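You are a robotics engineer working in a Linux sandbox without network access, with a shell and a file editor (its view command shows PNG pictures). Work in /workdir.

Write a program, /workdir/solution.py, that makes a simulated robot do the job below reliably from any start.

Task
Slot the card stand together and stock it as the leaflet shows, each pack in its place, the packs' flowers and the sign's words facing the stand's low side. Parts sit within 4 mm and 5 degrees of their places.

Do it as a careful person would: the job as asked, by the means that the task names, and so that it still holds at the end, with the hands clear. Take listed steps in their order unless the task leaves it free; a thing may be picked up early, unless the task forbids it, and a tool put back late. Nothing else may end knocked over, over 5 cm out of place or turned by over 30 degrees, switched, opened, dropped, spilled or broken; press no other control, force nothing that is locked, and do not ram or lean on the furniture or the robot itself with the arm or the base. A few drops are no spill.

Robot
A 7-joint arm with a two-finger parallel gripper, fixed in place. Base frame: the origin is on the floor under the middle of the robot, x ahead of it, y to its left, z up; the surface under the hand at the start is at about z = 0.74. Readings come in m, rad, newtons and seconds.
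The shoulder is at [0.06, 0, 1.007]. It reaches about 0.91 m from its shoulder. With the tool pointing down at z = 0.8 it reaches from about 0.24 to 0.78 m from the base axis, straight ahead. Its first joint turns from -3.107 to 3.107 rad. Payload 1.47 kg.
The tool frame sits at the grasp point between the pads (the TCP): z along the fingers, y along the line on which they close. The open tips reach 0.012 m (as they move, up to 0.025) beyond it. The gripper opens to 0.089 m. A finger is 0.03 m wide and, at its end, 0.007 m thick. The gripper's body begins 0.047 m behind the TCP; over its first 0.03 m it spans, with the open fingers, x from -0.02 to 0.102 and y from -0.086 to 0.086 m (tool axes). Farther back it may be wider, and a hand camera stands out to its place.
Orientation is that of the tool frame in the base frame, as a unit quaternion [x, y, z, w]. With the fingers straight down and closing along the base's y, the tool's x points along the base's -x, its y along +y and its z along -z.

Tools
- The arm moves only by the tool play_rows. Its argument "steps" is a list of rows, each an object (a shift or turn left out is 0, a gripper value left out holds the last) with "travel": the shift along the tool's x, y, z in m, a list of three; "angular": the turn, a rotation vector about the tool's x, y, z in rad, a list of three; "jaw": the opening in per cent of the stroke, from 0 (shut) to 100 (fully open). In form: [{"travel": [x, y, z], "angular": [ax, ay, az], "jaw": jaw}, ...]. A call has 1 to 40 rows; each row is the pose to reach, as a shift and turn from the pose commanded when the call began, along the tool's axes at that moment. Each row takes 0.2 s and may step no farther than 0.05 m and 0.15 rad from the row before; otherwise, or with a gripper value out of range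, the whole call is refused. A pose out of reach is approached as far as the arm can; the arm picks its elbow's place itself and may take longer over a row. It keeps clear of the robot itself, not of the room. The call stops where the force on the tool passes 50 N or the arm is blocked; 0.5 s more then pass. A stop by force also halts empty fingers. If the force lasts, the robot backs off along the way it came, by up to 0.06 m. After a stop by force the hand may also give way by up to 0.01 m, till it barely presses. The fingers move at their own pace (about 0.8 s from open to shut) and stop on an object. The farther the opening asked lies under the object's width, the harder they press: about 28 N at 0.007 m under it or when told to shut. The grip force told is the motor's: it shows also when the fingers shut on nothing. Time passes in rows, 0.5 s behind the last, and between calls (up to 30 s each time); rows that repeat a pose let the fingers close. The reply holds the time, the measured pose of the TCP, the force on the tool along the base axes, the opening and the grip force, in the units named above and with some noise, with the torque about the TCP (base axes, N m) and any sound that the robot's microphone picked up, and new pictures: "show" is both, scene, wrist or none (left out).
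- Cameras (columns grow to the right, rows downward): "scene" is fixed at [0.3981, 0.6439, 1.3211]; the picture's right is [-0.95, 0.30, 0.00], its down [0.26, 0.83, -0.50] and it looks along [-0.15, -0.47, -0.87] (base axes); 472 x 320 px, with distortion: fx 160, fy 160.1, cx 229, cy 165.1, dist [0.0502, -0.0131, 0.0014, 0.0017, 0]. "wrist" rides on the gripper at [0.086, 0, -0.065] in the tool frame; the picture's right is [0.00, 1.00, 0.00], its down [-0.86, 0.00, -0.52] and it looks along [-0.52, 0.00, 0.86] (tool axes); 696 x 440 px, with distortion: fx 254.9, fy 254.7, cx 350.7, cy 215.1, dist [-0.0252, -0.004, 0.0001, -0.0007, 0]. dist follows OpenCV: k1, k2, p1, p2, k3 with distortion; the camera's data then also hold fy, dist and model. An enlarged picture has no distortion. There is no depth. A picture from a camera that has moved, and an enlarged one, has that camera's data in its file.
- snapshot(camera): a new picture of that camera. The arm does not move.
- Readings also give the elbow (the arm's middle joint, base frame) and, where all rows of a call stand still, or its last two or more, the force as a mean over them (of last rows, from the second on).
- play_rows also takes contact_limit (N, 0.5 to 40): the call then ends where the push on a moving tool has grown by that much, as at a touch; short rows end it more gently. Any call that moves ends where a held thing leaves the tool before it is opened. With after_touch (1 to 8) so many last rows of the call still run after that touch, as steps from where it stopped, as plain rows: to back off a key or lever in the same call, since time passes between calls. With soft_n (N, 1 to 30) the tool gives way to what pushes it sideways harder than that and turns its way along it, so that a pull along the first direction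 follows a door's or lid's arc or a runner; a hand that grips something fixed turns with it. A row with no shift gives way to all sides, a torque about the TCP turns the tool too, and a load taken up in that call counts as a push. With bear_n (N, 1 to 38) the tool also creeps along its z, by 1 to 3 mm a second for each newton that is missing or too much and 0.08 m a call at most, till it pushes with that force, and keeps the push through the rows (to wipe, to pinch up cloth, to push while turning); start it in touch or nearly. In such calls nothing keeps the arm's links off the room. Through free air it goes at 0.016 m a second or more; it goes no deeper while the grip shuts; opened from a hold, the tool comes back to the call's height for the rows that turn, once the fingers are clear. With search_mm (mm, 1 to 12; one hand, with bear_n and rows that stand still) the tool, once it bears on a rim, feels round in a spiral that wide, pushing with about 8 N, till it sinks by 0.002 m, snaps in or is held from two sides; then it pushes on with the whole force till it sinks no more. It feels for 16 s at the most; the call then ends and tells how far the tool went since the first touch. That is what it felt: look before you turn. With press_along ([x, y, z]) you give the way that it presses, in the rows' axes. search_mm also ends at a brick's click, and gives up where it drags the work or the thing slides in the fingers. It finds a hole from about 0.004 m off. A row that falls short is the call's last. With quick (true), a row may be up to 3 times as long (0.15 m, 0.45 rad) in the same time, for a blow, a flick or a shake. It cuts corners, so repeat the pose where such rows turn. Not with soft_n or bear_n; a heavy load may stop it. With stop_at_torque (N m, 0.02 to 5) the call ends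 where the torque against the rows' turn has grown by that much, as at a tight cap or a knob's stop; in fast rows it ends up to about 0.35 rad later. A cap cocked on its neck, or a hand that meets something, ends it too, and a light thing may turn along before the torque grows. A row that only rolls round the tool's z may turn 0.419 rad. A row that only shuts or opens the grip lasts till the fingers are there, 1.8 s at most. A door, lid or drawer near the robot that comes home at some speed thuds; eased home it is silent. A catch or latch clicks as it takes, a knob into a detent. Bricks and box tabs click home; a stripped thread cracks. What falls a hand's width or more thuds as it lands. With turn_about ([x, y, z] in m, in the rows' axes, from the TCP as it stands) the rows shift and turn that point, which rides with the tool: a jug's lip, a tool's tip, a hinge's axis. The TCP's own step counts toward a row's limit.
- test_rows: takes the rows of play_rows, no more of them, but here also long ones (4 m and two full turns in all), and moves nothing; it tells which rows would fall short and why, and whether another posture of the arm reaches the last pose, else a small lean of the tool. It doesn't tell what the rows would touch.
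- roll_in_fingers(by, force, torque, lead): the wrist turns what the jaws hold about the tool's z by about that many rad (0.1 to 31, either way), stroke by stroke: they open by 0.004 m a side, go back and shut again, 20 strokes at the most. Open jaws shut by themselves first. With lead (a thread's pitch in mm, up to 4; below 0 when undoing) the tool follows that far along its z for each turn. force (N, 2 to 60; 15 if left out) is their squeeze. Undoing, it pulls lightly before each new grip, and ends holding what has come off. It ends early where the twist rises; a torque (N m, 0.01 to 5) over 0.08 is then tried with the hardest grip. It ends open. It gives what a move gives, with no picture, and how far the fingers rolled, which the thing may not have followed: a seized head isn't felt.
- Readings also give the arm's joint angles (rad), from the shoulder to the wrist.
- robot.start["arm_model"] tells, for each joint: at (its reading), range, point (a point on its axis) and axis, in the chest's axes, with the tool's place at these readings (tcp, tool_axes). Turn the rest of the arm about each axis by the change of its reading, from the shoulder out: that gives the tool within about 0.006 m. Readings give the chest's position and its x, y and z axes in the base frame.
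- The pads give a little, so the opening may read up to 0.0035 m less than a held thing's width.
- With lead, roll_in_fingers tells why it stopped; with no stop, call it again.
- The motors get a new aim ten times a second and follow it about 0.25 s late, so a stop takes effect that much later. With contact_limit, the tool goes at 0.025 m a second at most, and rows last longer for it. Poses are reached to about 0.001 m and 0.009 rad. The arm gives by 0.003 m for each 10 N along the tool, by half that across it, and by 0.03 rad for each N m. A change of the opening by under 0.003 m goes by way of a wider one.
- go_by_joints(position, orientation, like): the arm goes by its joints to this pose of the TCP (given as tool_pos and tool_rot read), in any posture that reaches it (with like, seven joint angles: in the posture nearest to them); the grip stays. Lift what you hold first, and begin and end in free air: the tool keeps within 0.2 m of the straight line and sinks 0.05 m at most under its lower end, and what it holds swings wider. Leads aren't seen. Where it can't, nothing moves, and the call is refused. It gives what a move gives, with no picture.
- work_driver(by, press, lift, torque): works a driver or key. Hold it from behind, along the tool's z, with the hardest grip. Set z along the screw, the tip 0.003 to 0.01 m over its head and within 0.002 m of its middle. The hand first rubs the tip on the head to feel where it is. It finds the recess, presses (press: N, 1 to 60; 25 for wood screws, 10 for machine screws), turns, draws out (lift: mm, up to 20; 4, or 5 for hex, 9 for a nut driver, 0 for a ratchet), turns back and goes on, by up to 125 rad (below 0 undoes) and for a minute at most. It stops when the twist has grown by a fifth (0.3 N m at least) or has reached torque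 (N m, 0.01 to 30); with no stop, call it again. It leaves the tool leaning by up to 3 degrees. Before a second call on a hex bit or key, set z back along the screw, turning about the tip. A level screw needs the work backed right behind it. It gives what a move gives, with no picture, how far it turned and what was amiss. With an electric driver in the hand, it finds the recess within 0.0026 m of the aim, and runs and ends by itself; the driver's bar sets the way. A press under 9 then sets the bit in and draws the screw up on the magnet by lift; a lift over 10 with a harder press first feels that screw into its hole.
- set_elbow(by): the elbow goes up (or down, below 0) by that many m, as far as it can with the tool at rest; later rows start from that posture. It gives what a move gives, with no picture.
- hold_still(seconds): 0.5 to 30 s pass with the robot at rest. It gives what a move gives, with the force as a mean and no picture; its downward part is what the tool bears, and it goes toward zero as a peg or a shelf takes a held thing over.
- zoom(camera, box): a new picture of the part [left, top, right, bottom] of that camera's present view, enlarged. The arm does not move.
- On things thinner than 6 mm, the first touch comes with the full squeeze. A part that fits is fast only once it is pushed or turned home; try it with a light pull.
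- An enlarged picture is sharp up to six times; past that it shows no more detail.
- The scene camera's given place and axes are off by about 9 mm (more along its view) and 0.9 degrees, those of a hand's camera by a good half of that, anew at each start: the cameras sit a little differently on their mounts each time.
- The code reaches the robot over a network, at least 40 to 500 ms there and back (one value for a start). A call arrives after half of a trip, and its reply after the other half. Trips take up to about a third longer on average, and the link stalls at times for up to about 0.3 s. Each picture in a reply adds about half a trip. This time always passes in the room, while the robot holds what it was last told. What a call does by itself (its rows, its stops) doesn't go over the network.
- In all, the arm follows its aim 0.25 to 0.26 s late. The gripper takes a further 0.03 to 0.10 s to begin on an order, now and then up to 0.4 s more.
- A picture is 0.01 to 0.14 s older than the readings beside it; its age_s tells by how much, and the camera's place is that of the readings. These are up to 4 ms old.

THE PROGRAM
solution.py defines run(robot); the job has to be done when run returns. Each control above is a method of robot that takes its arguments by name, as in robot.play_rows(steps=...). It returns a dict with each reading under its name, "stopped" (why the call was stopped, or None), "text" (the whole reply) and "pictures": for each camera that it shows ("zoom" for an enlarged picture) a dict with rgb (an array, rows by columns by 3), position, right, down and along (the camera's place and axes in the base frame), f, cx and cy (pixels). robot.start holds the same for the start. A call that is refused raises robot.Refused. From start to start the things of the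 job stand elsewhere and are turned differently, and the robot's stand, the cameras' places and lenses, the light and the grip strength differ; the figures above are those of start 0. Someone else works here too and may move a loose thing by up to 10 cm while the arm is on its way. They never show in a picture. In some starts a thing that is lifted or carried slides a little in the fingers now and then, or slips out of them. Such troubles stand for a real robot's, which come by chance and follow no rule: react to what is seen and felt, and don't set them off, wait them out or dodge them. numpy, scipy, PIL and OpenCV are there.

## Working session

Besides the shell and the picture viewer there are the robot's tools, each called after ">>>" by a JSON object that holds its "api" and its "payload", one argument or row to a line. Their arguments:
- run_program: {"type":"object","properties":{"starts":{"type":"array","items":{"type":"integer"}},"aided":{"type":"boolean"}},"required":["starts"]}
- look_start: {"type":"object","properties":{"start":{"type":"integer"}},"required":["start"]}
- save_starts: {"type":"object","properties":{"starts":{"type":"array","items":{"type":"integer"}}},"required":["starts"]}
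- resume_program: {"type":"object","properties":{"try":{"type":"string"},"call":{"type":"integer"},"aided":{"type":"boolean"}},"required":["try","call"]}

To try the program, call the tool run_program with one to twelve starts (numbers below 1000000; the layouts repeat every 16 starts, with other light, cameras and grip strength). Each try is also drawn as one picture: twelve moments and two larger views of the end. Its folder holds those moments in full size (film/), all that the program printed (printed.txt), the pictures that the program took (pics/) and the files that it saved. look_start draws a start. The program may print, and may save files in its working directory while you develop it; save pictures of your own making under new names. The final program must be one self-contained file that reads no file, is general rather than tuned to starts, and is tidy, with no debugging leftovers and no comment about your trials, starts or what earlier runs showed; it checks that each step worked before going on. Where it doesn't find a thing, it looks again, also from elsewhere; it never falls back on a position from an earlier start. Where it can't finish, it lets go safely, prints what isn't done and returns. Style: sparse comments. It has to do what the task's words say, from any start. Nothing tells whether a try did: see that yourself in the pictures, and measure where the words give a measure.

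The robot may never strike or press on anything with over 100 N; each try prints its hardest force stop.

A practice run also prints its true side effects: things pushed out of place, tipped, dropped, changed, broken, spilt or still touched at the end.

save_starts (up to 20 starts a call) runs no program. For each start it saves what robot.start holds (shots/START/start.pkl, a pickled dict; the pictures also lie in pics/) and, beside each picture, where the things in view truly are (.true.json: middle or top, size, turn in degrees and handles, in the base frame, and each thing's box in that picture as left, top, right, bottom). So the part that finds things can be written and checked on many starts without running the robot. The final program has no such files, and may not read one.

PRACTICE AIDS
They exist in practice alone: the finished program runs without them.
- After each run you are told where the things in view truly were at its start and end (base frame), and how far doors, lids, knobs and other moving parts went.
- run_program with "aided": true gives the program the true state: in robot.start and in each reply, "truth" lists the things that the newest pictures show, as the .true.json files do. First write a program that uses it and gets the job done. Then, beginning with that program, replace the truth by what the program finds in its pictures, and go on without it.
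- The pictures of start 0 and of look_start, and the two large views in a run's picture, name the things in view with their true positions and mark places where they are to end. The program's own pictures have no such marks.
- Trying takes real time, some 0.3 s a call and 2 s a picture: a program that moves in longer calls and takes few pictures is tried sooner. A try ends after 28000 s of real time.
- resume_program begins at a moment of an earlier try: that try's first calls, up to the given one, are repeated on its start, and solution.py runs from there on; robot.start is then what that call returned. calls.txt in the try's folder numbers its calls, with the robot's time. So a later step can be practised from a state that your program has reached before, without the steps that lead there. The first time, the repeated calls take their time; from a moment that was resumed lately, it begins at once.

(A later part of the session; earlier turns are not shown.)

```bash
cd /workdir && wc -l src/*.py && cat src/a_geom.py src/b_vision.py
```

```text
  313 src/a_geom.py
  430 src/b_vision.py
  194 src/c_arm.py
   92 src/d_plan.py
  279 src/e_scene.py
  168 src/f_grasp.py
  516 src/g_job.py
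 1992 total
"""Slots the card stand together and stocks it, in the leaflet's order.

Parts are found and measured by fitting their edge models to hand camera pictures.
Lengths are in mm. Stand axes: x from the low side to the back, y to the left, z up.
"""
from copy import copy
from dataclasses import dataclass, replace
from functools import lru_cache
from itertools import islice, product

import cv2
import numpy as np
from scipy.optimize import least_squares, linear_sum_assignment
from scipy.spatial.transform import Rotation

X, Y, Z = np.eye(3)


# ---------------------------------------------------------------- poses

def pose(at=(0, 0, 0), turn=(0, 0, 0)):
    T = np.eye(4)
    T[:3, :3] = cv2.Rodrigues(np.array(turn, float))[0]
    T[:3, 3] = at
    return T


def frame(at, x, y, z):
    return pose(at, Rotation.from_matrix(np.column_stack([x, y, z])).as_rotvec())


def inverse(T):
    return np.linalg.inv(T)


def apply(T, points):
    return points @ T[:3, :3].T + T[:3, 3]


def turn_of(T):
    return Rotation.from_matrix(T[:3, :3]).as_rotvec()


def yaw_of(T):
    return np.arctan2(T[1, 0] - T[0, 1], T[0, 0] + T[1, 1])


def shifted(T, by):
    return pose(by) @ T


def norm(v):
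    return np.linalg.norm(v, axis=-1)


def unit(v):
    return v / np.maximum(norm(v), 1e-9)[..., None]


def wrap(angle):
    return (angle + np.pi) % (2 * np.pi) - np.pi


def apart(A, B):
    return norm(A[:3, 3] - B[:3, 3]), norm(turn_of(inverse(A) @ B))


def angle_between(a, b):
    return np.arccos(np.clip(a @ b, -1, 1))


def turning(a, b):
    """The shortest turn that takes one direction to the other."""
    axis = np.cross(a, b)
    return pose(turn=unit(axis if norm(axis) > 1e-6 else np.cross(a, (1, 1e-3, 0))) * angle_between(a, b))


def between(A, B, share):
    way = inverse(A) @ B
    return A @ pose(way[:3, 3] * share, turn_of(way) * share)


HALF_TURN = pose(turn=np.pi * Z)
FLIPS = [pose(), HALF_TURN, pose(turn=np.pi * X), pose(turn=np.pi * Y)]


# ---------------------------------------------------------------- the kit

class Shape:
    """A flat part: an outline with holes, drawn in two axes and extruded along the third."""

    GRID, MARGIN = 4, 30

    def __init__(self, name, axes, span, outline, holes=(), symmetric=True):
        self.name, self.symmetric, self.span = name, symmetric, span
        self.basis = np.array([{'x': X, 'y': Y, 'z': Z}[a] for a in axes])
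        self.loops = [np.array(outline, float)] + [np.array(h[::-1], float) for h in holes]
        self.low = np.append(self.loops[0].min(0), span[0])
        self.high = np.append(self.loops[0].max(0), span[1])
        self.corners = np.array([[*p, s] for p in outline for s in span]) @ self.basis
        self.middle = (self.low + self.high) / 2 @ self.basis
        self.size = (self.high - self.low) @ self.basis
        self.radius = norm(self.size) / 2
        self._make_distance_map()
        self._make_edge_points()

    def _make_distance_map(self):
        self.origin = self.low[:2] - self.MARGIN
        columns, rows = ((self.high[:2] + self.MARGIN - self.origin) * self.GRID).astype(int)
        solid = np.zeros((rows, columns), np.uint8)
        cv2.fillPoly(solid, [np.round((p - self.origin) * self.GRID).astype(np.int32)
                             for p in self.loops], 1)
        self.map = (cv2.distanceTransform(1 - solid, cv2.DIST_L2, 5)
                    - cv2.distanceTransform(solid, cv2.DIST_L2, 5) + solid) / self.GRID
        balance = np.argwhere(solid).mean(0)[::-1] / self.GRID + self.origin
        self.centroid = np.append(balance, np.mean(self.span)) @ self.basis

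    def _make_edge_points(self):
        edges = []
        for loop in self.loops:
            ring = np.column_stack([loop, np.zeros(len(loop))])
            ahead = np.roll(ring, -1, 0)
            outward = np.cross(unit(ahead - ring), Z)
            for a, b, n, before in zip(ring, ahead, outward, np.roll(outward, 1, 0)):
                for level, face in zip(self.span, (-Z, Z)):
                    edges.append((a + level * Z, b + level * Z, n, face, loop is self.loops[0]))
                if np.cross(before, n)[2] > 0:
                    edges.append((a + self.span[0] * Z, a + self.span[1] * Z, before, n,
                                  loop is self.loops[0]))
        self.long_edges = [e[:2] @ self.basis for e in edges if norm(e[1] - e[0]) > 25]
        rows = []
        for a, b, first, second, outer in edges:
            length = norm(b - a)
            count = int(np.ceil(min(length / 1.2, 3 + length / 5)))
            for s in (np.arange(count) + 0.5) / count:
                rows.append([*(a + s * (b - a)), *unit(b - a), *first, *second, outer])
        rows = np.array(rows)
        self.points, self.tangents, self.first, self.second = (
            rows[:, i:i + 3] @ self.basis for i in (0, 3, 6, 9))
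        self.outer = rows[:, 12] > 0

    def _planar_distance(self, q):
        cell = np.rint((q[..., :2] - self.origin) * self.GRID).astype(int)
        rows, columns = self.map.shape
        return self.map[cell[..., 1].clip(0, rows - 1), cell[..., 0].clip(0, columns - 1)]

    def distance(self, points):
        q = points @ self.basis.T
        a = self._planar_distance(q)
        b = np.maximum(self.span[0] - q[..., 2], q[..., 2] - self.span[1])
        return np.where((a > 0) & (b > 0), np.hypot(a, b), np.maximum(a, b))

    def hides(self, points, eye):
        q = points @ self.basis.T
        way = eye @ self.basis.T - q + 1e-9
        a, b = (self.low + 0.15 - q) / way, (self.high - 0.15 - q) / way
        enter = np.maximum(np.minimum(a, b).max(1), 0)
        leave = np.minimum(np.maximum(a, b).min(1), 1)
        hit = enter < leave
        s = enter[hit, None] + (leave - enter)[hit, None] * np.linspace(0, 1, 24)
        inside = self._planar_distance(q[hit, None] + s[..., None] * way[hit, None]) < -0.1
        hit[hit] = inside.any(1)
        return hit


def rectangle(width, height, x=0.0, y=0.0):
    return [(x + i * width / 2, y + j * height / 2) for i, j in ((-1, -1), (1, -1), (1, 1), (-1, 1))]


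def mirrored(half):
    return half + [(-a, b) for a, b in half[::-1]]


def crest(right, left, top, bevel):
    return [(right, top - bevel), (right - bevel, top), (left + bevel, top), (left, top - bevel)]


def rack(top, outline, slots=()):
    return Shape('rack', 'xyz', (MAT_TOP, top), outline, slots)


def side_outline():
    line = [(-52, 0), (52, 0)] + crest(52, 41.25, 102, 1.5) + [(41.25, 88)]
    for middle, step, slot in ((26, 102, 58), (0, 72, 28), (-26, 42, 28)):
        tread = crest(middle + 10.75, middle - 10.75, step, 1.5)
        tab = [(middle + 5, step)] + crest(middle + 5, middle - 5, step + 33, 2) + [(middle - 5, step)]
        line += [(middle + 10.75, step - 14)] + tread[:2] + tab + tread[2:] + [(middle - 10.75, slot)]
    return line + [(-41.25, 28)] + crest(-41.25, -52, 42, 1.5)


def panel_outline(height):
    notch = [(77.65, 0), (80.15, 2.5), (80.15, 10), (86.85, 10), (86.85, 2.5), (89.35, 0)]
    return mirrored(notch + [(100, 0), (100, height - 5), (95, height)])


FOOT = Shape('foot', 'xyz', (0, 16), rectangle(146, 210, -9),
             [rectangle(105, 7, 0, 83.5), rectangle(105, 7, 0, -83.5), rectangle(5, 131, -69)],
             symmetric=False)
SIDE = Shape('side', 'xzy', (-3, 3), side_outline(), symmetric=False)
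SHELF = Shape('shelf', 'xyz', (0, 9), rectangle(20.6, 196),
              [rectangle(11, 7, 0, y) for y in (-83.5, 0, 83.5)])
TALL_PANEL = Shape('tall panel', 'yzx', (-2, 2), panel_outline(91))
LOW_PANEL = Shape('low panel', 'yzx', (-2, 2), panel_outline(61))
DIVIDER = Shape('divider', 'xzy', (-3, 3),
                mirrored([(3.5, 0), (5, 1.5), (5, 9), (9.5, 9), (9.5, 54), (5.5, 58)]))
PACK = Shape('pack', 'yzx', (-9, 9), rectangle(74, 105, 0, 52.5), symmetric=False)
SIGN = Shape('sign', 'yzx', (-2, 2), mirrored([(64, 0), (65, 1), (65, 43), (62, 46)]), symmetric=False)

MAT_TOP, TABLE_TOP = -1.5, -11.0  # from the underside of the foot's model
BOARD = Shape('board', 'xyz', (TABLE_TOP, MAT_TOP), rectangle(322, 840, -4))
COMB_SLOTS, COMBS = (13, 50, 87, 124), (230, 330)
COMB = [(138, 18)] + [(x + 2.7 * side, z) for x in COMB_SLOTS[::-1]
                      for side, z in ((1, 18), (1, 1), (-1, 1), (-1, 18))] + [(-1, 18), (-1, MAT_TOP), (138, MAT_TOP)]
RACKS = [rack(20, rectangle(8, 840, 151)),
         rack(14, rectangle(144, 187, 64.8, -319.5),
              [rectangle(20.6, 77, x, y) for x in (9.8, 64.8, 119.8) for y in (-272, -367)]),
         rack(18, rectangle(122, 80, 68, -175), [rectangle(108, 7.5, 68, y) for y in (-152, -198)]),
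         rack(12, rectangle(24, 148, -78.2, -339), [rectangle(5.2, 132, -78.2, -339)]),
         rack(10, rectangle(28, 120, -131.2, -195), [rectangle(11.3, 7.3, -131.2, y) for y in (-150, -195, -240)]),
         *(rack(6, rectangle(130, 10, -85, y)) for y in COMBS),
         *(Shape('rack', 'xzy', (y - 8, y + 8), COMB) for y in COMBS)]


@dataclass(eq=False)
class Body:
    shape: Shape
    pose: np.ndarray
    colour: str = ''
    support: float = 0.0
    riders: tuple = ()

    @property
    def middle(self):
        return apply(self.pose, self.shape.middle)

    @property
    def corners(self):
        return apply(self.pose, self.shape.corners)

    @property
    def points(self):
        return apply(self.pose, self.shape.points)

    def distance(self, points):
        return self.shape.distance(apply(inverse(self.pose), points))

    @property
    def twins(self):
        """Its models that are turned over and yet look the same."""
        return [self.flipped(flip) for flip in FLIPS[:4 if self.shape is SHELF else 1 + self.shape.symmetric]]

    def flipped(self, flip):
        return replace(self, pose=self.pose @ pose(self.shape.middle) @ flip @ pose(-self.shape.middle))


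def in_sight(points, eye, bodies):
    seen = np.ones(len(points), bool)
    for body in bodies:
        if seen.any():
            back = inverse(body.pose)
            seen[seen] = ~body.shape.hides(apply(back, points[seen]), apply(back, eye))
    return seen


# ---------------------------------------------------------------- the hand

FULL_GAP = 88.9
CAMERA = frame((86, 0, -65), Y, (-0.856, 0, -0.517), (-0.517, 0, 0.856))
CLEAR_RAY = unit(np.array([-0.28, 0, 0.96]))
FINGER_BLOCKS = [((-12, 12), (0, 6.5), (-3, 0)), ((-15.5, 15.5), (0, 6.5), (-39, -3)),
                 ((-8, 8), (6, 13), (-39, -7)), ((-13, 13), (2, 17), (-50, -39)),
                 ((-13, 13), (2, 26), (-70, -53)), ((-8, 8), (4, 38), (-70, -57)),
                 ((-8, 8), (38, 51), (-75, -60))]
BODY_BLOCKS = [((-25, 25), (-48, 48), (-80, -47)), ((-37, 37), (-48, 48), (-160, -80)),
               ((-66, -36), (-16, 16), (-120, -78)), ((70, 108), (-22, 22), (-98, -62))]
WRIST_BLOCK = ((-48, 48), (-48, 48), (-300, -160))
PAD = np.array([(x, 0, z) for x in np.arange(-15, 16) for z in np.arange(-30, 1) if abs(x) <= 12 - z], float)


def tip_reach(gap):
    return np.sqrt(55 ** 2 - (gap / 2 - 9) ** 2) - 29.5


def block_points(block, spacing):
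    axes = [np.linspace(a, b, int((b - a) / spacing) + 2) for a, b in block]
    points = np.stack(np.meshgrid(*axes), -1).reshape(-1, 3)
    return points[((points == points.min(0)) | (points == points.max(0))).any(1)]


def finger_blocks(gap, spacing):
    return [(block_points(block, spacing) + (0, gap / 2, tip_reach(gap))) * (1, side, 1)
            for block in FINGER_BLOCKS for side in (1, -1)]


@lru_cache(maxsize=64)
def hand_points(gap):
    return np.vstack(finger_blocks(gap, 4) + [block_points(b, 7) for b in BODY_BLOCKS]
                     + [block_points(WRIST_BLOCK, 14)])


def hand_at(at, camera_side, lean):
    """Tool pose that points down, leaning away from the camera's side by so many degrees."""
    c, s = np.cos(np.radians(lean)), np.sin(np.radians(lean))
    x, z = camera_side * c + Z * s, camera_side * s - Z * c
    return frame(at, x, np.cross(z, x), z)


def heading(angle):
    return np.array([np.cos(angle), np.sin(angle), 0.0])


def viewpoint(target, camera_side, lean, distance):
    return hand_at(target, camera_side, lean) @ pose(-CAMERA[:3, 3] - distance * CLEAR_RAY)


# ---------------------------------------------------------------- vision

LENS_SPREAD = np.array([6, 6, 12, 0.01, 0.01, 0.01, 0.001])


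def smooth(image, sigma):
    return cv2.GaussianBlur(image, (0, 0), sigma)


def edge_map(rgb, valid):
    """Edges of about equal weight, as doubled gradient angles in two channels."""
    soft = smooth(rgb, 0.8)
    gx, gy = (cv2.Sobel(soft, cv2.CV_32F, *d, scale=1 / 8) for d in ((1, 0), (0, 1)))
    ones = np.ones(3, np.float32)
    xx, yy, xy = (gx * gx) @ ones, (gy * gy) @ ones, (gx * gy) @ ones
    weight = valid / (0.6 * (xx + yy) + 0.6 * smooth(xx + yy, 1.5) + 25)
    return np.dstack([(xx - yy) * weight, 2 * xy * weight]).astype(np.float32)


class Lens:
    """What the hand camera's given place and focal length are off by."""

    def __init__(self):
        self.correct(np.zeros(7))

    def correct(self, error):
        self.error, self.pose, self.stretch = error, pose(error[:3], error[3:6]), 1 + error[6]


class View:
    def __init__(self, picture, gap, lens):
        self.rgb = picture['rgb'].astype(np.float32)
        self.given = frame(np.array(picture['position']) * 1000,
                           picture['right'], picture['down'], picture['along'])
        self.tool = self.given @ inverse(CAMERA)
        self.given_f = picture['f']
        self.centre = np.array([picture['cx'], picture['cy']]) - 0.5
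        self.size = np.array(self.rgb.shape[1::-1])
        self.lens = lens
        self.free = self._free_of_fingers(gap)
        self.bare = np.zeros(self.free.shape, np.uint8)  # how many pixels deep in bare mat
        self._edges = {}

    @property
    def pose(self):
        return self.given @ self.lens.pose

    @property
    def eye(self):
        return self.pose[:3, 3]

    @property
    def f(self):
        return self.given_f * self.lens.stretch

    def _free_of_fingers(self, gap):
        free = np.zeros(self.rgb.shape[:2], np.uint8)
        free[3:-3, 3:-3] = 1
        rim = 1.0 if self.lens.error.any() else 10.0
        for block in finger_blocks(gap, 99) + [block_points(BODY_BLOCKS[0], 99)]:
            hull = cv2.convexHull(self.project(apply(self.tool, block)).clip(-9999, 9999).astype(np.int32))
            cv2.fillConvexPoly(free, hull, 0)
            cv2.polylines(free, [hull], True, 0, int(rim * self.f / 50) + 1)
        return free

    def local(self, points):
        return (points - self.eye) @ self.pose[:3, :3]

    def project(self, points):
        q = self.local(points)
        return self.centre + self.f * q[..., :2] / np.maximum(q[..., 2:], 1.0)

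    def lift_to(self, pixels, heights):
        rays = np.insert((pixels - self.centre) / self.f, 2, 1, axis=-1) @ self.pose[:3, :3].T
< truncated lines 399-475 >
...           facing = np.maximum((to_eye * shape.first).sum(1), (to_eye * shape.second).sum(1))
            keep = (facing > 0.08) & (world[:, 2] > floor)
            keep[keep] = view.sees(world[keep], [member] + [b for b in others if b is not member])
            into = inverse(body.pose) @ member.pose
            rows.append((apply(into, shape.points[keep]), shape.tangents[keep] @ into[:3, :3].T,
                         np.where(shape.outer[keep], 1.0, 0.15)))
        self.points, self.tangents, self.weights = map(np.concatenate, zip(*rows))

    def scores(self, poses, blur):
        pick = slice(None, None, len(self.points) // 250 + 1)
        return len(self.points) * np.concatenate(
            [self.view.match(self.points[pick], self.tangents[pick], poses[i:i + 2000], blur)
             for i in range(0, len(poses), 2000)])

    def measure(self, T, reach):
        """Pixel misfits, their weights, and their derivatives by the body's and the lens's errors."""
        view = self.view
        world = apply(T, self.points)
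        q, pixels = view.local(world), view.project(world)
        normals = unit(view.project(world + self.tangents @ T[:3, :3].T) - pixels)[:, ::-1] * (1, -1)
        scale = view.f / np.maximum(q[:, 2], 20)
        window = (reach * scale).clip(1.0, 25)
        misfit, contrast = view.nearest_edges(pixels, normals, window)
        slant = (normals * q[:, :2]).sum(1) / q[:, 2]
        pull = scale[:, None] * np.column_stack([normals, -slant])
        on_body = pull @ view.pose[:3, :3].T @ T[:3, :3]
        slopes = np.column_stack([on_body, np.cross(self.points, on_body),
                                  -pull, -np.cross(q, pull), view.f * slant])
        clear = ((contrast - 3) / 6).clip(0, 1) * (view.bare[view.cell(pixels + misfit[:, None] * normals)] < 3)
        spread = 0.6 + 0.15 * scale
        weights = self.weights * clear / spread ** 2 / (1 + (2 * misfit / window) ** 2) ** 2
        hits = clear * (abs(misfit) < 0.6 + 0.45 * scale)
        return misfit, weights, slopes, hits


def sightings_of(body, views, others, floor):
    found = [Sighting(body, view, others, floor) for view in views]
    return [s for s in found if len(s.points) >= 8]


def perturbed(T, twists, pivot):
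    moves = np.tile(np.eye(4), (len(twists), 1, 1))
    moves[:, :3, :3] = Rotation.from_rotvec(twists[:, 3:]).as_matrix()
    moves[:, :3, 3] = twists[:, :3] + pivot - moves[:, :3, :3] @ pivot
    return T @ moves


def search(body, views, others, spread, floor=-np.inf, pivot=np.zeros(3), count=700, seeds=None):
    """Moves the body to the pose within about the spread whose edges match best."""
    sightings = sightings_of(body, views, others, floor)
    if not sightings:
        return
    random = np.random.default_rng(0)
    spread = np.array(spread, float)
    best, blur = np.zeros((1, 6)) if seeds is None else seeds, spread[:3].max() / 3
    for share in (1, 0.35, 0.12) if seeds is None else (1, 1, 0.35, 0.12):
        twists = best[random.integers(len(best), size=count)] + random.normal(size=(count, 6)) * spread * share
        twists = np.vstack([best, twists])
        poses = perturbed(body.pose, twists, pivot)
        order = np.argsort(-sum(s.scores(poses, blur * share ** 0.7) for s in sightings))
        best = twists[order[:count // 60]]
    body.pose = poses[order[0]]


def fit(body, views, others, spread, floor=-np.inf, pivot=np.zeros(3), prior=None,
        reaches=(1.5, 1.0, 0.7, 0.5, 0.5)):
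    """Refines the body's pose and notes what share of its edges the views bear out."""
    prior = body.pose if prior is None else prior
    about = np.eye(6)
    about[:3, 3:] = np.cross(pivot, np.eye(3))
    stiffness = about.T @ np.diag(1 / np.array(spread, float) ** 2) @ about
    sightings = sightings_of(body, views, others, floor)
    body.support = 0.0
    if not sightings:
        return body.support
    for reach in reaches:
        misfit, weights, slopes, hits = map(
            np.concatenate, zip(*(s.measure(body.pose, reach) for s in sightings)))
        slopes, off = slopes[:, :6], inverse(prior) @ body.pose
        step = np.linalg.solve(slopes.T * weights @ slopes + stiffness,
                               slopes.T @ (weights * misfit) - stiffness @ np.r_[off[:3, 3], turn_of(off)])
        body.pose = body.pose @ pose(step[:3], step[3:])
    shares = np.concatenate([s.weights for s in sightings])
    body.support = hits @ shares / (shares.sum() + 2 * len(views) + 2)
    return body.support


def reconcile(lens, body, views, poses):
    """Sets the lens's errors and the body's pose so as to explain the pose that each view gave."""
    corners, first = body.shape.corners, body.pose
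    seen = [view.project(apply(T, corners)) for view, T in zip(views, poses)]

    def misfit(x):
        lens.correct(x[:7].copy())
        body.pose = first @ pose(x[7:10], x[10:])
        return np.r_[np.ravel([view.project(body.corners) for view in views]) - np.ravel(seen),
                     0.1 * x[:7] / LENS_SPREAD]

    misfit(least_squares(misfit, np.zeros(13), x_scale='jac').x)


def calibrate(lens, bodies, views, floors, reaches):
    """Fits the lens's errors together with the poses of bodies that stand upright."""
    count = len(bodies)
    stiffness = 1 / np.r_[np.tile([20, 20, 20, 0.01, 0.01, 0.1], count), LENS_SPREAD] ** 2
    for reach in reaches:
        matrix, pull = np.diag(stiffness), np.zeros(6 * count + 7)
        pull[-7:] = -stiffness[-7:] * lens.error
        for k, (body, floor) in enumerate(zip(bodies, floors)):
            index = np.r_[6 * k:6 * k + 6, -7:0]
            pull[index[3:5]] = stiffness[3:5] * np.cross(Z, body.pose[2, :3])[:2]
            for sighting in sightings_of(body, views, bodies, floor):
                misfit, weights, slopes, _ = sighting.measure(body.pose, reach)
                weights = weights / max(1.0, reach) ** 2
                matrix[np.ix_(index, index)] += slopes.T * weights @ slopes
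                pull[index] += slopes.T @ (weights * misfit)
        step = np.linalg.solve(matrix, pull)
        for k, body in enumerate(bodies):
            body.pose = body.pose @ pose(step[6 * k:6 * k + 3], step[6 * k + 3:6 * k + 6])
        lens.correct(lens.error + step[-7:])


class EdgeField:
    """Edges on which several views agree, sampled on level planes over a patch of the table."""

    CELL = 2.0

    def __init__(self, views, patch, half_sizes):
        self.views = views
        self.origin = patch @ pose((-half_sizes[0], -half_sizes[1], 0))
        self.cells = tuple(int(2 * h / self.CELL) for h in half_sizes)
        self._levels = {}

    def level(self, height):
        if height not in self._levels:
            self._levels[height] = self._gather(height)
        return self._levels[height]

    def _gather(self, height):
        fine = (self.cells[0] * 2, self.cells[1] * 2)
        grid = np.meshgrid(*(np.arange(n, dtype=np.float32) * self.CELL for n in self.cells))
        total = np.zeros((4, *self.cells[::-1]), np.float32)
        for view in self.views:
            plane = inverse(view.pose) @ self.origin @ pose(height * Z)
            lens = np.array([[view.f, 0, view.centre[0]], [0, view.f, view.centre[1]], [0, 0, 1]])
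            warp = lens @ (plane[:3][:, [0, 1, 3]] * (self.CELL / 2, self.CELL / 2, 1))
            valid = cv2.warpPerspective(view.free, warp, fine, flags=cv2.WARP_INVERSE_MAP)
            x, y, w, h = cv2.boundingRect(valid[::2, ::2].copy())
            if min(w, h) < 4:
                continue
            crop = np.s_[y:y + h, x:x + w]
            rgb = cv2.warpPerspective(view.rgb, warp @ [[1, 0, 2 * x], [0, 1, 2 * y], [0, 0, 1]],
                                      (2 * w, 2 * h), flags=cv2.WARP_INVERSE_MAP | cv2.INTER_LINEAR,
                                      borderMode=cv2.BORDER_REPLICATE)
            valid = valid[2 * y:2 * (y + h), 2 * x:2 * (x + w)]
            e = (smooth(edge_map(rgb, valid), 1.0) * valid[..., None])[::2, ::2]
            eye = apply(inverse(self.origin), view.eye)
            dx, dy = grid[0][crop] - float(eye[0]), grid[1][crop] - float(eye[1])
            upright = (e[..., 0] * (dy * dy - dx * dx) - e[..., 1] * 2 * dx * dy) / (dx * dx + dy * dy + 900)
            total[:, y:y + h, x:x + w] += (e[..., 0], e[..., 1], upright, valid[::2, ::2])
        return total[:3] / (total[3] + 1)

    def candidates(self, shape, rest, floor, count):
        """The best matching poses of a shape that rests so on the table, at any place and yaw."""
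        points, tangents = apply(rest, shape.points), shape.tangents @ rest[:3, :3].T
        up = np.maximum(shape.first @ rest[2, :3], shape.second @ rest[2, :3]) > 0.9
        upright = (abs(tangents[:, 2]) > 0.9) & (np.ptp(points[:, 2]) > 30)
        use = np.flatnonzero((up | upright) & (points[:, 2] > floor))
        use = use[np.linspace(0, len(use) - 1, min(len(use), 90)).astype(int)]
        heights = np.where(upright, np.round(points[:, 2] / 15 - 0.2) * 15, np.round(points[:, 2]))
        levels = [self.level(heights[i]) for i in use]
        pad = int(norm(points[:, :2]).max() / self.CELL) + 2
        columns, rows = self.cells
        best, best_yaw = np.zeros((2, rows, columns), np.float32)
        full = np.pi if shape in (PACK, SIGN) or shape.symmetric else 2 * np.pi
        full = full if rest[2, 2] > 0.9 else 2 * np.pi
        for yaw in np.linspace(0, full, int(full * pad / 1.5), endpoint=False):
            turn = pose(turn=yaw * Z)
            offsets = pad - np.rint(apply(turn, points[use]) / self.CELL).astype(int)
            score = np.zeros((rows + 2 * pad, columns + 2 * pad), np.float32)
            for (i, j, _), t, level in zip(offsets, apply(turn, tangents[use]), levels):
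                score[j:j + rows, i:i + columns] += level[2] if abs(t[2]) > 0.9 else cv2.addWeighted(
                    level[0], t[1] ** 2 - t[0] ** 2, level[1], -2 * t[0] * t[1], 0)
            score = score[pad:-pad, pad:-pad]
            best_yaw[score > best] = yaw
            np.maximum(best, score, out=best)
        js, is_ = np.nonzero((best == cv2.dilate(best, np.ones((7, 7), np.uint8))) & (best > 0))
        order = np.argsort(-best[js, is_])[:count]
        return [self.origin @ pose((i * self.CELL, j * self.CELL, 0), best_yaw[j, i] * Z) @ rest
                for i, j in zip(is_[order], js[order])]


def lines_in_space(views, heights, longest, within):
    """Straight edges in a region that several views agree on, as pairs of ends, the surest first."""
    detector, found, lines = cv2.createLineSegmentDetector(), [], []
    shares = np.linspace(0.05, 0.95, 7, dtype=np.float32)[:, None]
    for view in views:
        segments = [detector.detect(view.rgb[..., channel].astype(np.uint8))[0] for channel in (0, 2)]
        a, b = np.concatenate([s for s in segments if s is not None]).reshape(-1, 2, 2).transpose(1, 0, 2)
        strength = view.edge_along(a[:, None] + shares * (b - a)[:, None], unit(b - a)[:, None], 1).mean(1)
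        merit = strength * (strength > 0.25) * norm(b - a)
        for k in np.flatnonzero(merit > 4):
            ends = [view.lift_to(end, heights) for end in (a[k], b[k])]
            i, j = np.nonzero((norm(ends[0][:, None] - ends[1]) < longest) & np.outer(*map(within, ends)))
            score = np.zeros(len(i))
            for other in sorted(views, key=lambda v: norm(v.eye - ends[0][0]))[:8]:
                if other is not view and len(i):
                    p, q = other.project(ends[0])[i, None], other.project(ends[1])[j, None]
                    score += other.edge_along(p + shares * (q - p), unit(q - p), 1).mean(1).clip(0) ** 2
            if score.max(initial=0) > 0.25:
                best = score.argmax()
                found.append((score[best] * merit[k] ** 0.5, np.array([ends[0][i[best]], ends[1][j[best]]])))
    for _, line in sorted(found, key=lambda entry: -entry[0]):
        if all(min(abs(line - other).max(), abs(line - other[::-1]).max()) > 3.5 for other in lines):
            lines.append(line)
    return lines


def poses_along(shape, line, views, floor, count):
    """The best matching poses, with scores, that lay one of the shape's edges on the line."""
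    poses = []
    for (p, q), edge, order in product((line, line[::-1]), shape.long_edges, (1, -1)):
        a, b = edge[::order]
        if norm(b - a) > 0.8 * norm(q - p):
            twists = np.outer(np.radians(np.arange(0, 360, 6)), np.r_[0, 0, 0, unit(b - a)])
            poses.append(perturbed(pose(p) @ turning(unit(b - a), unit(q - p)) @ pose(-a), twists, a))
    poses = np.concatenate(poses or [np.zeros((0, 4, 4))])
    poses = poses[(poses[:, 2, :3] @ shape.corners.T).min(1) + poses[:, 2, 3] > floor]
    if not len(poses):
        return []
    pick = np.flatnonzero(shape.outer)[::shape.outer.sum() // 60 + 1]
    scores = sum(view.match(shape.points[pick], shape.tangents[pick], poses, 2.5)
                 for view in sorted(views, key=lambda v: norm(v.eye - line[0]))[:8])
    return [(scores[k], poses[k]) for k in np.argsort(-scores)[:count]]


def distinct(bodies, by):
    """Those bodies that do not take up the same place as an earlier one."""
    taken = []
    for body in bodies:
        if all(norm(body.corners[:, None] - corners).min(1).max() > by for corners in taken):
            taken.append(body.corners)
            yield body


class Watch:
    """A close-up of a part's corner as it was grasped, which tells later whether it has slid."""

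    def __init__(self, body, view, others, axis):
        self.in_hand = inverse(view.tool) @ body.pose
        self.sighting = sighting = Sighting(body, view, others)
        self.misfit, _, _, hits = sighting.measure(body.pose, 1.0)
        self.clear = (hits > 0.9) & (sighting.weights == 1) & (abs(sighting.tangents @ axis) > 0.9)

    def has_slid(self, view, others):
        sighting, T = copy(self.sighting), view.tool @ self.in_hand
        sighting.view = view
        watched = self.clear & view.sees(apply(T, sighting.points), others)
        if not watched.any():
            return False
        misfit, weights, slopes, _ = sighting.measure(T, 1.0)
        steady = (weights > 0) & (abs(misfit - self.misfit) < 0.5 * norm(slopes[:, :3]))
        note('  watch', watched.sum(), round(steady[watched].mean(), 2))  #dbg
        return steady[watched].mean() < 0.4


def colours_on(body, points, normal, view, others):
    """Colours of those points of one face that the view shows and does not overexpose."""
    world = apply(body.pose, points)
    seen = view.sees(world, [b for b in others if b is not body])
    seen &= unit(view.eye - world) @ body.pose[:3, :3] @ normal > 0.2
    colours = view.rgb[view.cell(view.project(world[seen]))]
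    return colours[colours.max(1) < 250]


def tint_of(rgb):
    """Colour without brightness, as a complex number whose angle is the hue."""
    return np.log(rgb + 8) @ np.exp(2j * np.pi / 3 * np.arange(3))
```

```bash
cd /workdir && cat src/c_arm.py src/d_plan.py
```

```text
# ---------------------------------------------------------------- the arm

class Setback(Exception):
    """A step did not work out."""


class Kinematics:
    def __init__(self, start):
        model, chest = start['arm_model'], np.array(start['chest position'])
        self.rest = np.array(model['at'])
        self.axes = unit(np.array(model['axis']))
        self.points = (np.array(model['point']) + chest) * 1000
        self.tool = frame((np.array(model['tcp']) + chest) * 1000, *model['tool_axes'])
        self.low, self.high = np.array(model['range']).T + [[0.04], [-0.04]]
        self.low[1] = -0.9  # keeps the elbow off the robot's body
        self.shoulder = self.points[0]

    def bearing(self, point):
        return np.arctan2(*(point - self.shoulder)[1::-1])

    def swing(self, T):
        """How far the camera's side is turned from pointing away from the robot."""
        return wrap(np.arctan2(T[1, 0] + T[0, 1], T[0, 0] - T[1, 1]) - self.bearing(T[:3, 3]))

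    def _forward(self, joints):
        T, axes, points = np.eye(4), [], []
        for axis, point, angle in zip(self.axes, self.points, joints - self.rest):
            axes.append(T[:3, :3] @ axis)
            points.append(apply(T, point))
            link = pose(turn=axis * angle)
            link[:3, 3] = point - link[:3, :3] @ point
            T = T @ link
        return T @ self.tool, np.array(axes), np.array(points)

    def forearm(self, joints):
        """Points under the forearm, from the wrist to the elbow."""
        elbow, wrist = self._forward(joints)[2][[3, 5]]
        dome = np.array([-Z] + [0.87 * heading(k * np.pi / 4) - 0.5 * Z for k in range(8)])
        return np.vstack([wrist + s * (elbow - wrist) + (75 + 50 * s) * dome for s in np.linspace(0, 1, 8)])

    def solve(self, T, bent_back=False):
        """Joint angles with the elbow up that reach the pose, or None."""
        joints = np.array([self.bearing(T[:3, 3]), 0.3, 0, 1.8, 0, 1.0, -self.swing(T)])
        ease, low = np.array([1, 1, 0.3, 1, 1, 1, 1]), self.low.copy()
        if bent_back:
            joints[5] = -0.6
        else:
            low[5] = 0.3
        for _ in range(70):
            reached, axes, points = self._forward(joints)
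            error = np.r_[(T - reached)[:3, 3] / 300, turn_of(T @ inverse(reached))]
            if norm(error) < 1e-3:
                return joints
            slopes = np.vstack([np.cross(axes, reached[:3, 3] - points).T / 300, axes.T]) * ease
            step = ease * (slopes.T @ np.linalg.solve(slopes @ slopes.T + 2e-3 * np.eye(6), error))
            joints = np.clip(joints + step / max(1, 2 * norm(step)), low, self.high)
        return None

    def posture(self, T):
        joints = self.solve(T)
        return self.solve(T, bent_back=True) if joints is None else joints

    def reaches(self, *poses):
        return all(self.posture(T) is not None for T in poses)


class Arm:
    def __init__(self, robot):
        self.robot, self.reply = robot, robot.start
        self.kinematics = Kinematics(robot.start)
        self.lens = Lens()
        self.camera = robot.start['pictures']['wrist']
        self.biases = []
        self._view_of(self.camera)
        self.aim, self.doubt = self.pose, 1.0

    def _read_pose(self):
        return pose(np.array(self.reply['tool_pos']) * 1000,
                    Rotation.from_quat(self.reply['tool_rot']).as_rotvec())

    @property
    def pose(self):
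        """The tool's pose, reckoned like the places of the hand camera."""
        read, bias = self._read_pose(), np.mean(self.biases[-12:], axis=0)
        T = pose(turn=bias[3:]) @ read
        T[:3, 3] = read[:3, 3] + bias[:3]
        return T

    @property
    def gap(self):
        return self.reply['finger_gap'] * 1000

    def _view_of(self, picture):
        view, read = View(picture, self.gap, self.lens), self._read_pose()
        self.biases.append(np.r_[(view.tool - read)[:3, 3], turn_of(view.tool @ inverse(read))])
        return view

    def picture(self, points=None, margin=8.0):
        """An enlarged picture that takes in as many of the points as the camera does."""
        size = np.array(self.camera['rgb'].shape[1::-1])
        low, high = np.zeros(2), size
        if points is not None:
            q = apply(inverse(self.pose @ CAMERA @ self.lens.pose), points)
            depth = np.maximum(q[:, 2:], 30)
            pixels = (self.camera['cx'], self.camera['cy']) + self.camera['f'] * q[:, :2] / depth
            rim = margin * self.camera['f'] / depth
            low, high = (pixels - rim).min(0).clip(0, size), (pixels + rim).max(0).clip(0, size)
            half = np.maximum(high - low, size / 6) / 2
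            middle = ((low + high) / 2).clip(half, size - half)
            low, high = middle - half, middle + half
        reply = self.robot.zoom(camera='wrist', box=[int(v) for v in (*low, *high)])
        return self._view_of(reply['pictures']['zoom'])

    def _note_aim(self, aim, drift, scatter):
        """Keeps track of the commanded pose, round which the tool's true place scatters."""
        distance, angle = apart(aim, self.pose)
        self.doubt += drift ** 2
        gain = self.doubt / (self.doubt + scatter ** 2) if distance < 8 else 1.0
        self.doubt = gain * scatter ** 2
        self.aim = between(aim, self.pose, 0.6 if angle < 0.004 else 1.0)
        self.aim[:3, 3] = between(aim, self.pose, gain)[:3, 3]

    def move(self, *waypoints, pace=40.0, gap=None, limit=None, rest=2):
        """Passes through the poses at so many mm a row; tells whether it got to the end."""
        path = [self.aim]
        for goal in waypoints:
            count = int(max(np.divide(apart(path[-1], goal), (pace, 0.13)))) + 1
            path += [between(path[-1], goal, k / count) for k in range(1, count + 1)]
        length = apart(path[0], path[-1])[0]
        path += path[-1:] * rest
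        jaw = {} if gap is None else {'jaw': float(np.clip(100 * gap / FULL_GAP, 0, 100))}
        options = {} if limit is None else {'contact_limit': limit}
        while len(path) > 1:
            back, rows = inverse(path[0]), []
            for T in path[1:41]:
                rows.append({'travel': ((back @ T)[:3, 3] / 1000).tolist(),
                             'angular': turn_of(back @ T).tolist(), **jaw})
                if norm(rows[-1]['angular']) > 2.9:
                    break
            self.reply = self.robot.play_rows(steps=rows, **options)
            if self.reply['stopped'] or np.dot(apart(self.pose, path[len(rows)]), (1, 100)) > 12:
                passed = [between(a, b, k / 8) for a, b in zip(path, path[1:]) for k in range(9)]
                self._note_aim(min(passed, key=lambda T: np.dot(apart(T, self.pose), (1, 100))), 1, 0.5)
                return False
            path = path[len(rows):]
        if waypoints:
            self._note_aim(path[0], 0.08 + 0.002 * length, 0.45 + 0.04 * min(pace, length))
        return True

    def set_gap(self, gap):
        self.move(gap=gap, rest=2)

    def is_contorted(self):
        joints = self.kinematics.solve(self.aim)
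        return joints is None or (abs(joints - self.reply['joint angles']) > [0.7] * 4 + [1.3] * 3).any()

    def raise_elbow(self):
        if abs(self.reply['joint angles'][2]) > 0.6:
            self.reply = self.robot.set_elbow(by=0.3)
            note('  elbow', self.reply['joint angles'], self.reply['stopped'], show(inverse(self.aim) @ self.pose))  #dbg

    def take_posture(self, goal):
        joints = self.kinematics.posture(goal)
        if joints is None:
            return False
        try:
            self.reply = self.robot.go_by_joints(
                position=(goal[:3, 3] / 1000).tolist(), like=joints.tolist(),
                orientation=Rotation.from_matrix(goal[:3, :3]).as_quat().tolist())
        except self.robot.Refused:
            return False
        self._note_aim(goal, 2, 2)
        return not self.reply['stopped']

    def arc_to(self, end, up):
        """Poses round the robot that keep the wrist in its range and this tool axis near upright."""
        k, begin = self.kinematics, self.aim
        tilts = [Rotation.align_vectors(T[:3, :3] @ up, Z)[0].as_rotvec() for T in (begin, end)]
        upright, last_upright = (pose(turn=-tilt) @ T for tilt, T in zip(tilts, (begin, end)))
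        wrist = self.reply['joint angles'][6]
        round_base = wrap(k.bearing(end[:3, 3]) - k.bearing(begin[:3, 3]))
        spin = round_base + k.swing(end) + wrist - wrap(k.swing(begin) + wrist)
        spin += wrap(yaw_of(last_upright @ inverse(upright)) - spin)
        first = begin[:3, 3] - k.shoulder
        last = apply(pose(turn=-round_base * Z), end[:3, 3] - k.shoulder)
        count = int(max(apart(begin, end)[0] / 36, abs(spin) / 0.24)) + 1
        poses = []
        for s in np.linspace(0, 1, count + 1):
            T = pose(turn=(1 - s) * tilts[0] + s * tilts[1]) @ pose(turn=s * spin * Z) @ upright
            T[:3, 3] = k.shoulder + apply(pose(turn=s * round_base * Z), first + s * (last - first))
            poses.append(T)
        return poses


# ---------------------------------------------------------------- the leaflet

@dataclass
class Grip:
    """How an upright part is held for fitting, in its own axes."""
    tip: tuple
    camera_side: np.ndarray
    leans: tuple
    slack: float
    watched: tuple

    @property
    def axis(self):
        return abs(np.cross(self.camera_side, Z))

    def mirrored(self):
        flip = np.array([1, -1, 1])
        return replace(self, tip=self.tip * flip, camera_side=self.camera_side * flip, watched=self.watched * flip)

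    def tool(self, lean, width):
        return hand_at(self.tip, self.camera_side, lean) @ pose(-tip_reach(width) * Z)


@dataclass
class Step:
    """A part's seat in the stand, and the offsets from it that the part passes on its way in.

    At the height `mouth` it enters a slot without a bevel, and at `halt` it is checked for having
    caught at one end. Where the hand has no room to go all the way, it is let go at the height
    `drop`, bowed forward by `bow` degrees.
    """
    name: str
    shape: Shape
    seat: tuple
    way: list
    colour: str = ''
    mouth: float = np.inf
    halt: float = 0.0
    drop: float = 0.0
    bow: float = 0.0
    part: Body = None
    last_rest: np.ndarray = None
    misses: int = 0

    def seat_on(self, foot):
        return foot.pose @ pose(self.seat + SLOT_FLOOR * Z)

    def pose_at(self, foot, height):
        *sideways, heights = np.array(self.way[::-1]).T
        offset = [np.interp(height, heights, values) for values in sideways]
        pivot = pose((4 if self.shape is SIGN else 11) * Z)
        bowed = pivot @ pose(turn=-np.radians(self.bow) * Y) @ inverse(pivot)
        return self.seat_on(foot) @ pose((*offset, height)) @ bowed

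    def is_seated(self, foot):
        seat = Body(self.shape, self.seat_on(foot))
        twin = min(self.part.twins, key=lambda body: apart(body.pose, seat.pose)[1])
        off, turn = twin.middle - seat.middle, apart(twin.pose, seat.pose)[1]
        return (norm(off) < 3.3 and off[2] < 2.2 and turn < np.radians(4.5)
                and norm(twin.corners - seat.corners).max() < 5.5)


SLOT_FLOOR = 2.5
GRIPS = {SIDE: Grip((26, 0, 89), X, (0, 10), 8, (23, 0, 135)),
         SHELF: Grip((0, 0, 0), Y, (15, 7), 9, (0, 90, 9)),
         TALL_PANEL: Grip((0, 0, 73), Y, (25, 35, 10, 40), 8, (0, 93, 91)),
         LOW_PANEL: Grip((0, 0, 50), Y, (0, 8), 3, (0, -90, 61)),
         DIVIDER: Grip((-7.5, 0, 44), X, (8, 0), 6, (9.5, 0, 40)),
         PACK: Grip((0, 5, 80), -Y, (0, 15, 30, 40), 7, (0, 35, 105)),
         SIGN: Grip((0, 53, 32), -Y, (40,), 3, (0, -60, 46))}
HUES = {'pink': -10, 'green': 80, 'yellow': 49, 'blue': -150, 'purple': -68, 'orange': 33}
TIERS = (('front', 'pink', 'green'), ('middle', 'yellow', 'blue'), ('back', 'purple', 'orange'))


def leaflet():
    steps = [Step(f'{name} side', SIDE, (0, y, 0), [(0, 0, 21)], mouth=13.5)
             for name, y in (('left', 83.5), ('right', -83.5))]
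    tiers = [(name, colours, 26 * i - 26, 30 * i + 42) for i, (name, *colours) in enumerate(TIERS)]
    steps += [Step(f'{name} shelf', SHELF, (x, 0, z), [(0, 0, 38)], halt=28) for name, _, x, z in tiers]
    for name, _, x, z in tiers:
        way = [(2, 0, 28)] if name == 'back' else [(-2.5, 0, 57), (-1.5, 0, 50), (0, 0, 42), (0.4, 0, 36), (0.4, 0, 28)]
        steps.append(Step(f'{name} tall panel', TALL_PANEL, (x + 13, 0, z - 23.3), way + [(0, 0, 20)]))
    steps.append(Step('low panel', LOW_PANEL, (-39, 0, 18.7), [(-2, 0, 28), (0, 0, 20)], drop=10, bow=2.5))
    steps += [Step(f'{name} divider', DIVIDER, (x, 0, z + 0.5), [(-2, 0, 50), (0, 0, 36), (0, 0, 14)])
              for name, _, x, z in tiers]
    for _, colours, x, z in tiers:
        steps += [Step(f'{colour} pack', PACK, (x, 41.75 * side, z + 9),
                       [(-2.5, 2.5 * side, 42), (0, -0.8 * side, 34)], colour)
                  for colour, side in zip(colours, (1, -1))]
    return steps + [Step('sign', SIGN, (-69, 0, 0), [(0, 0, 21)], mouth=13.5, drop=10, bow=3.5)]
```

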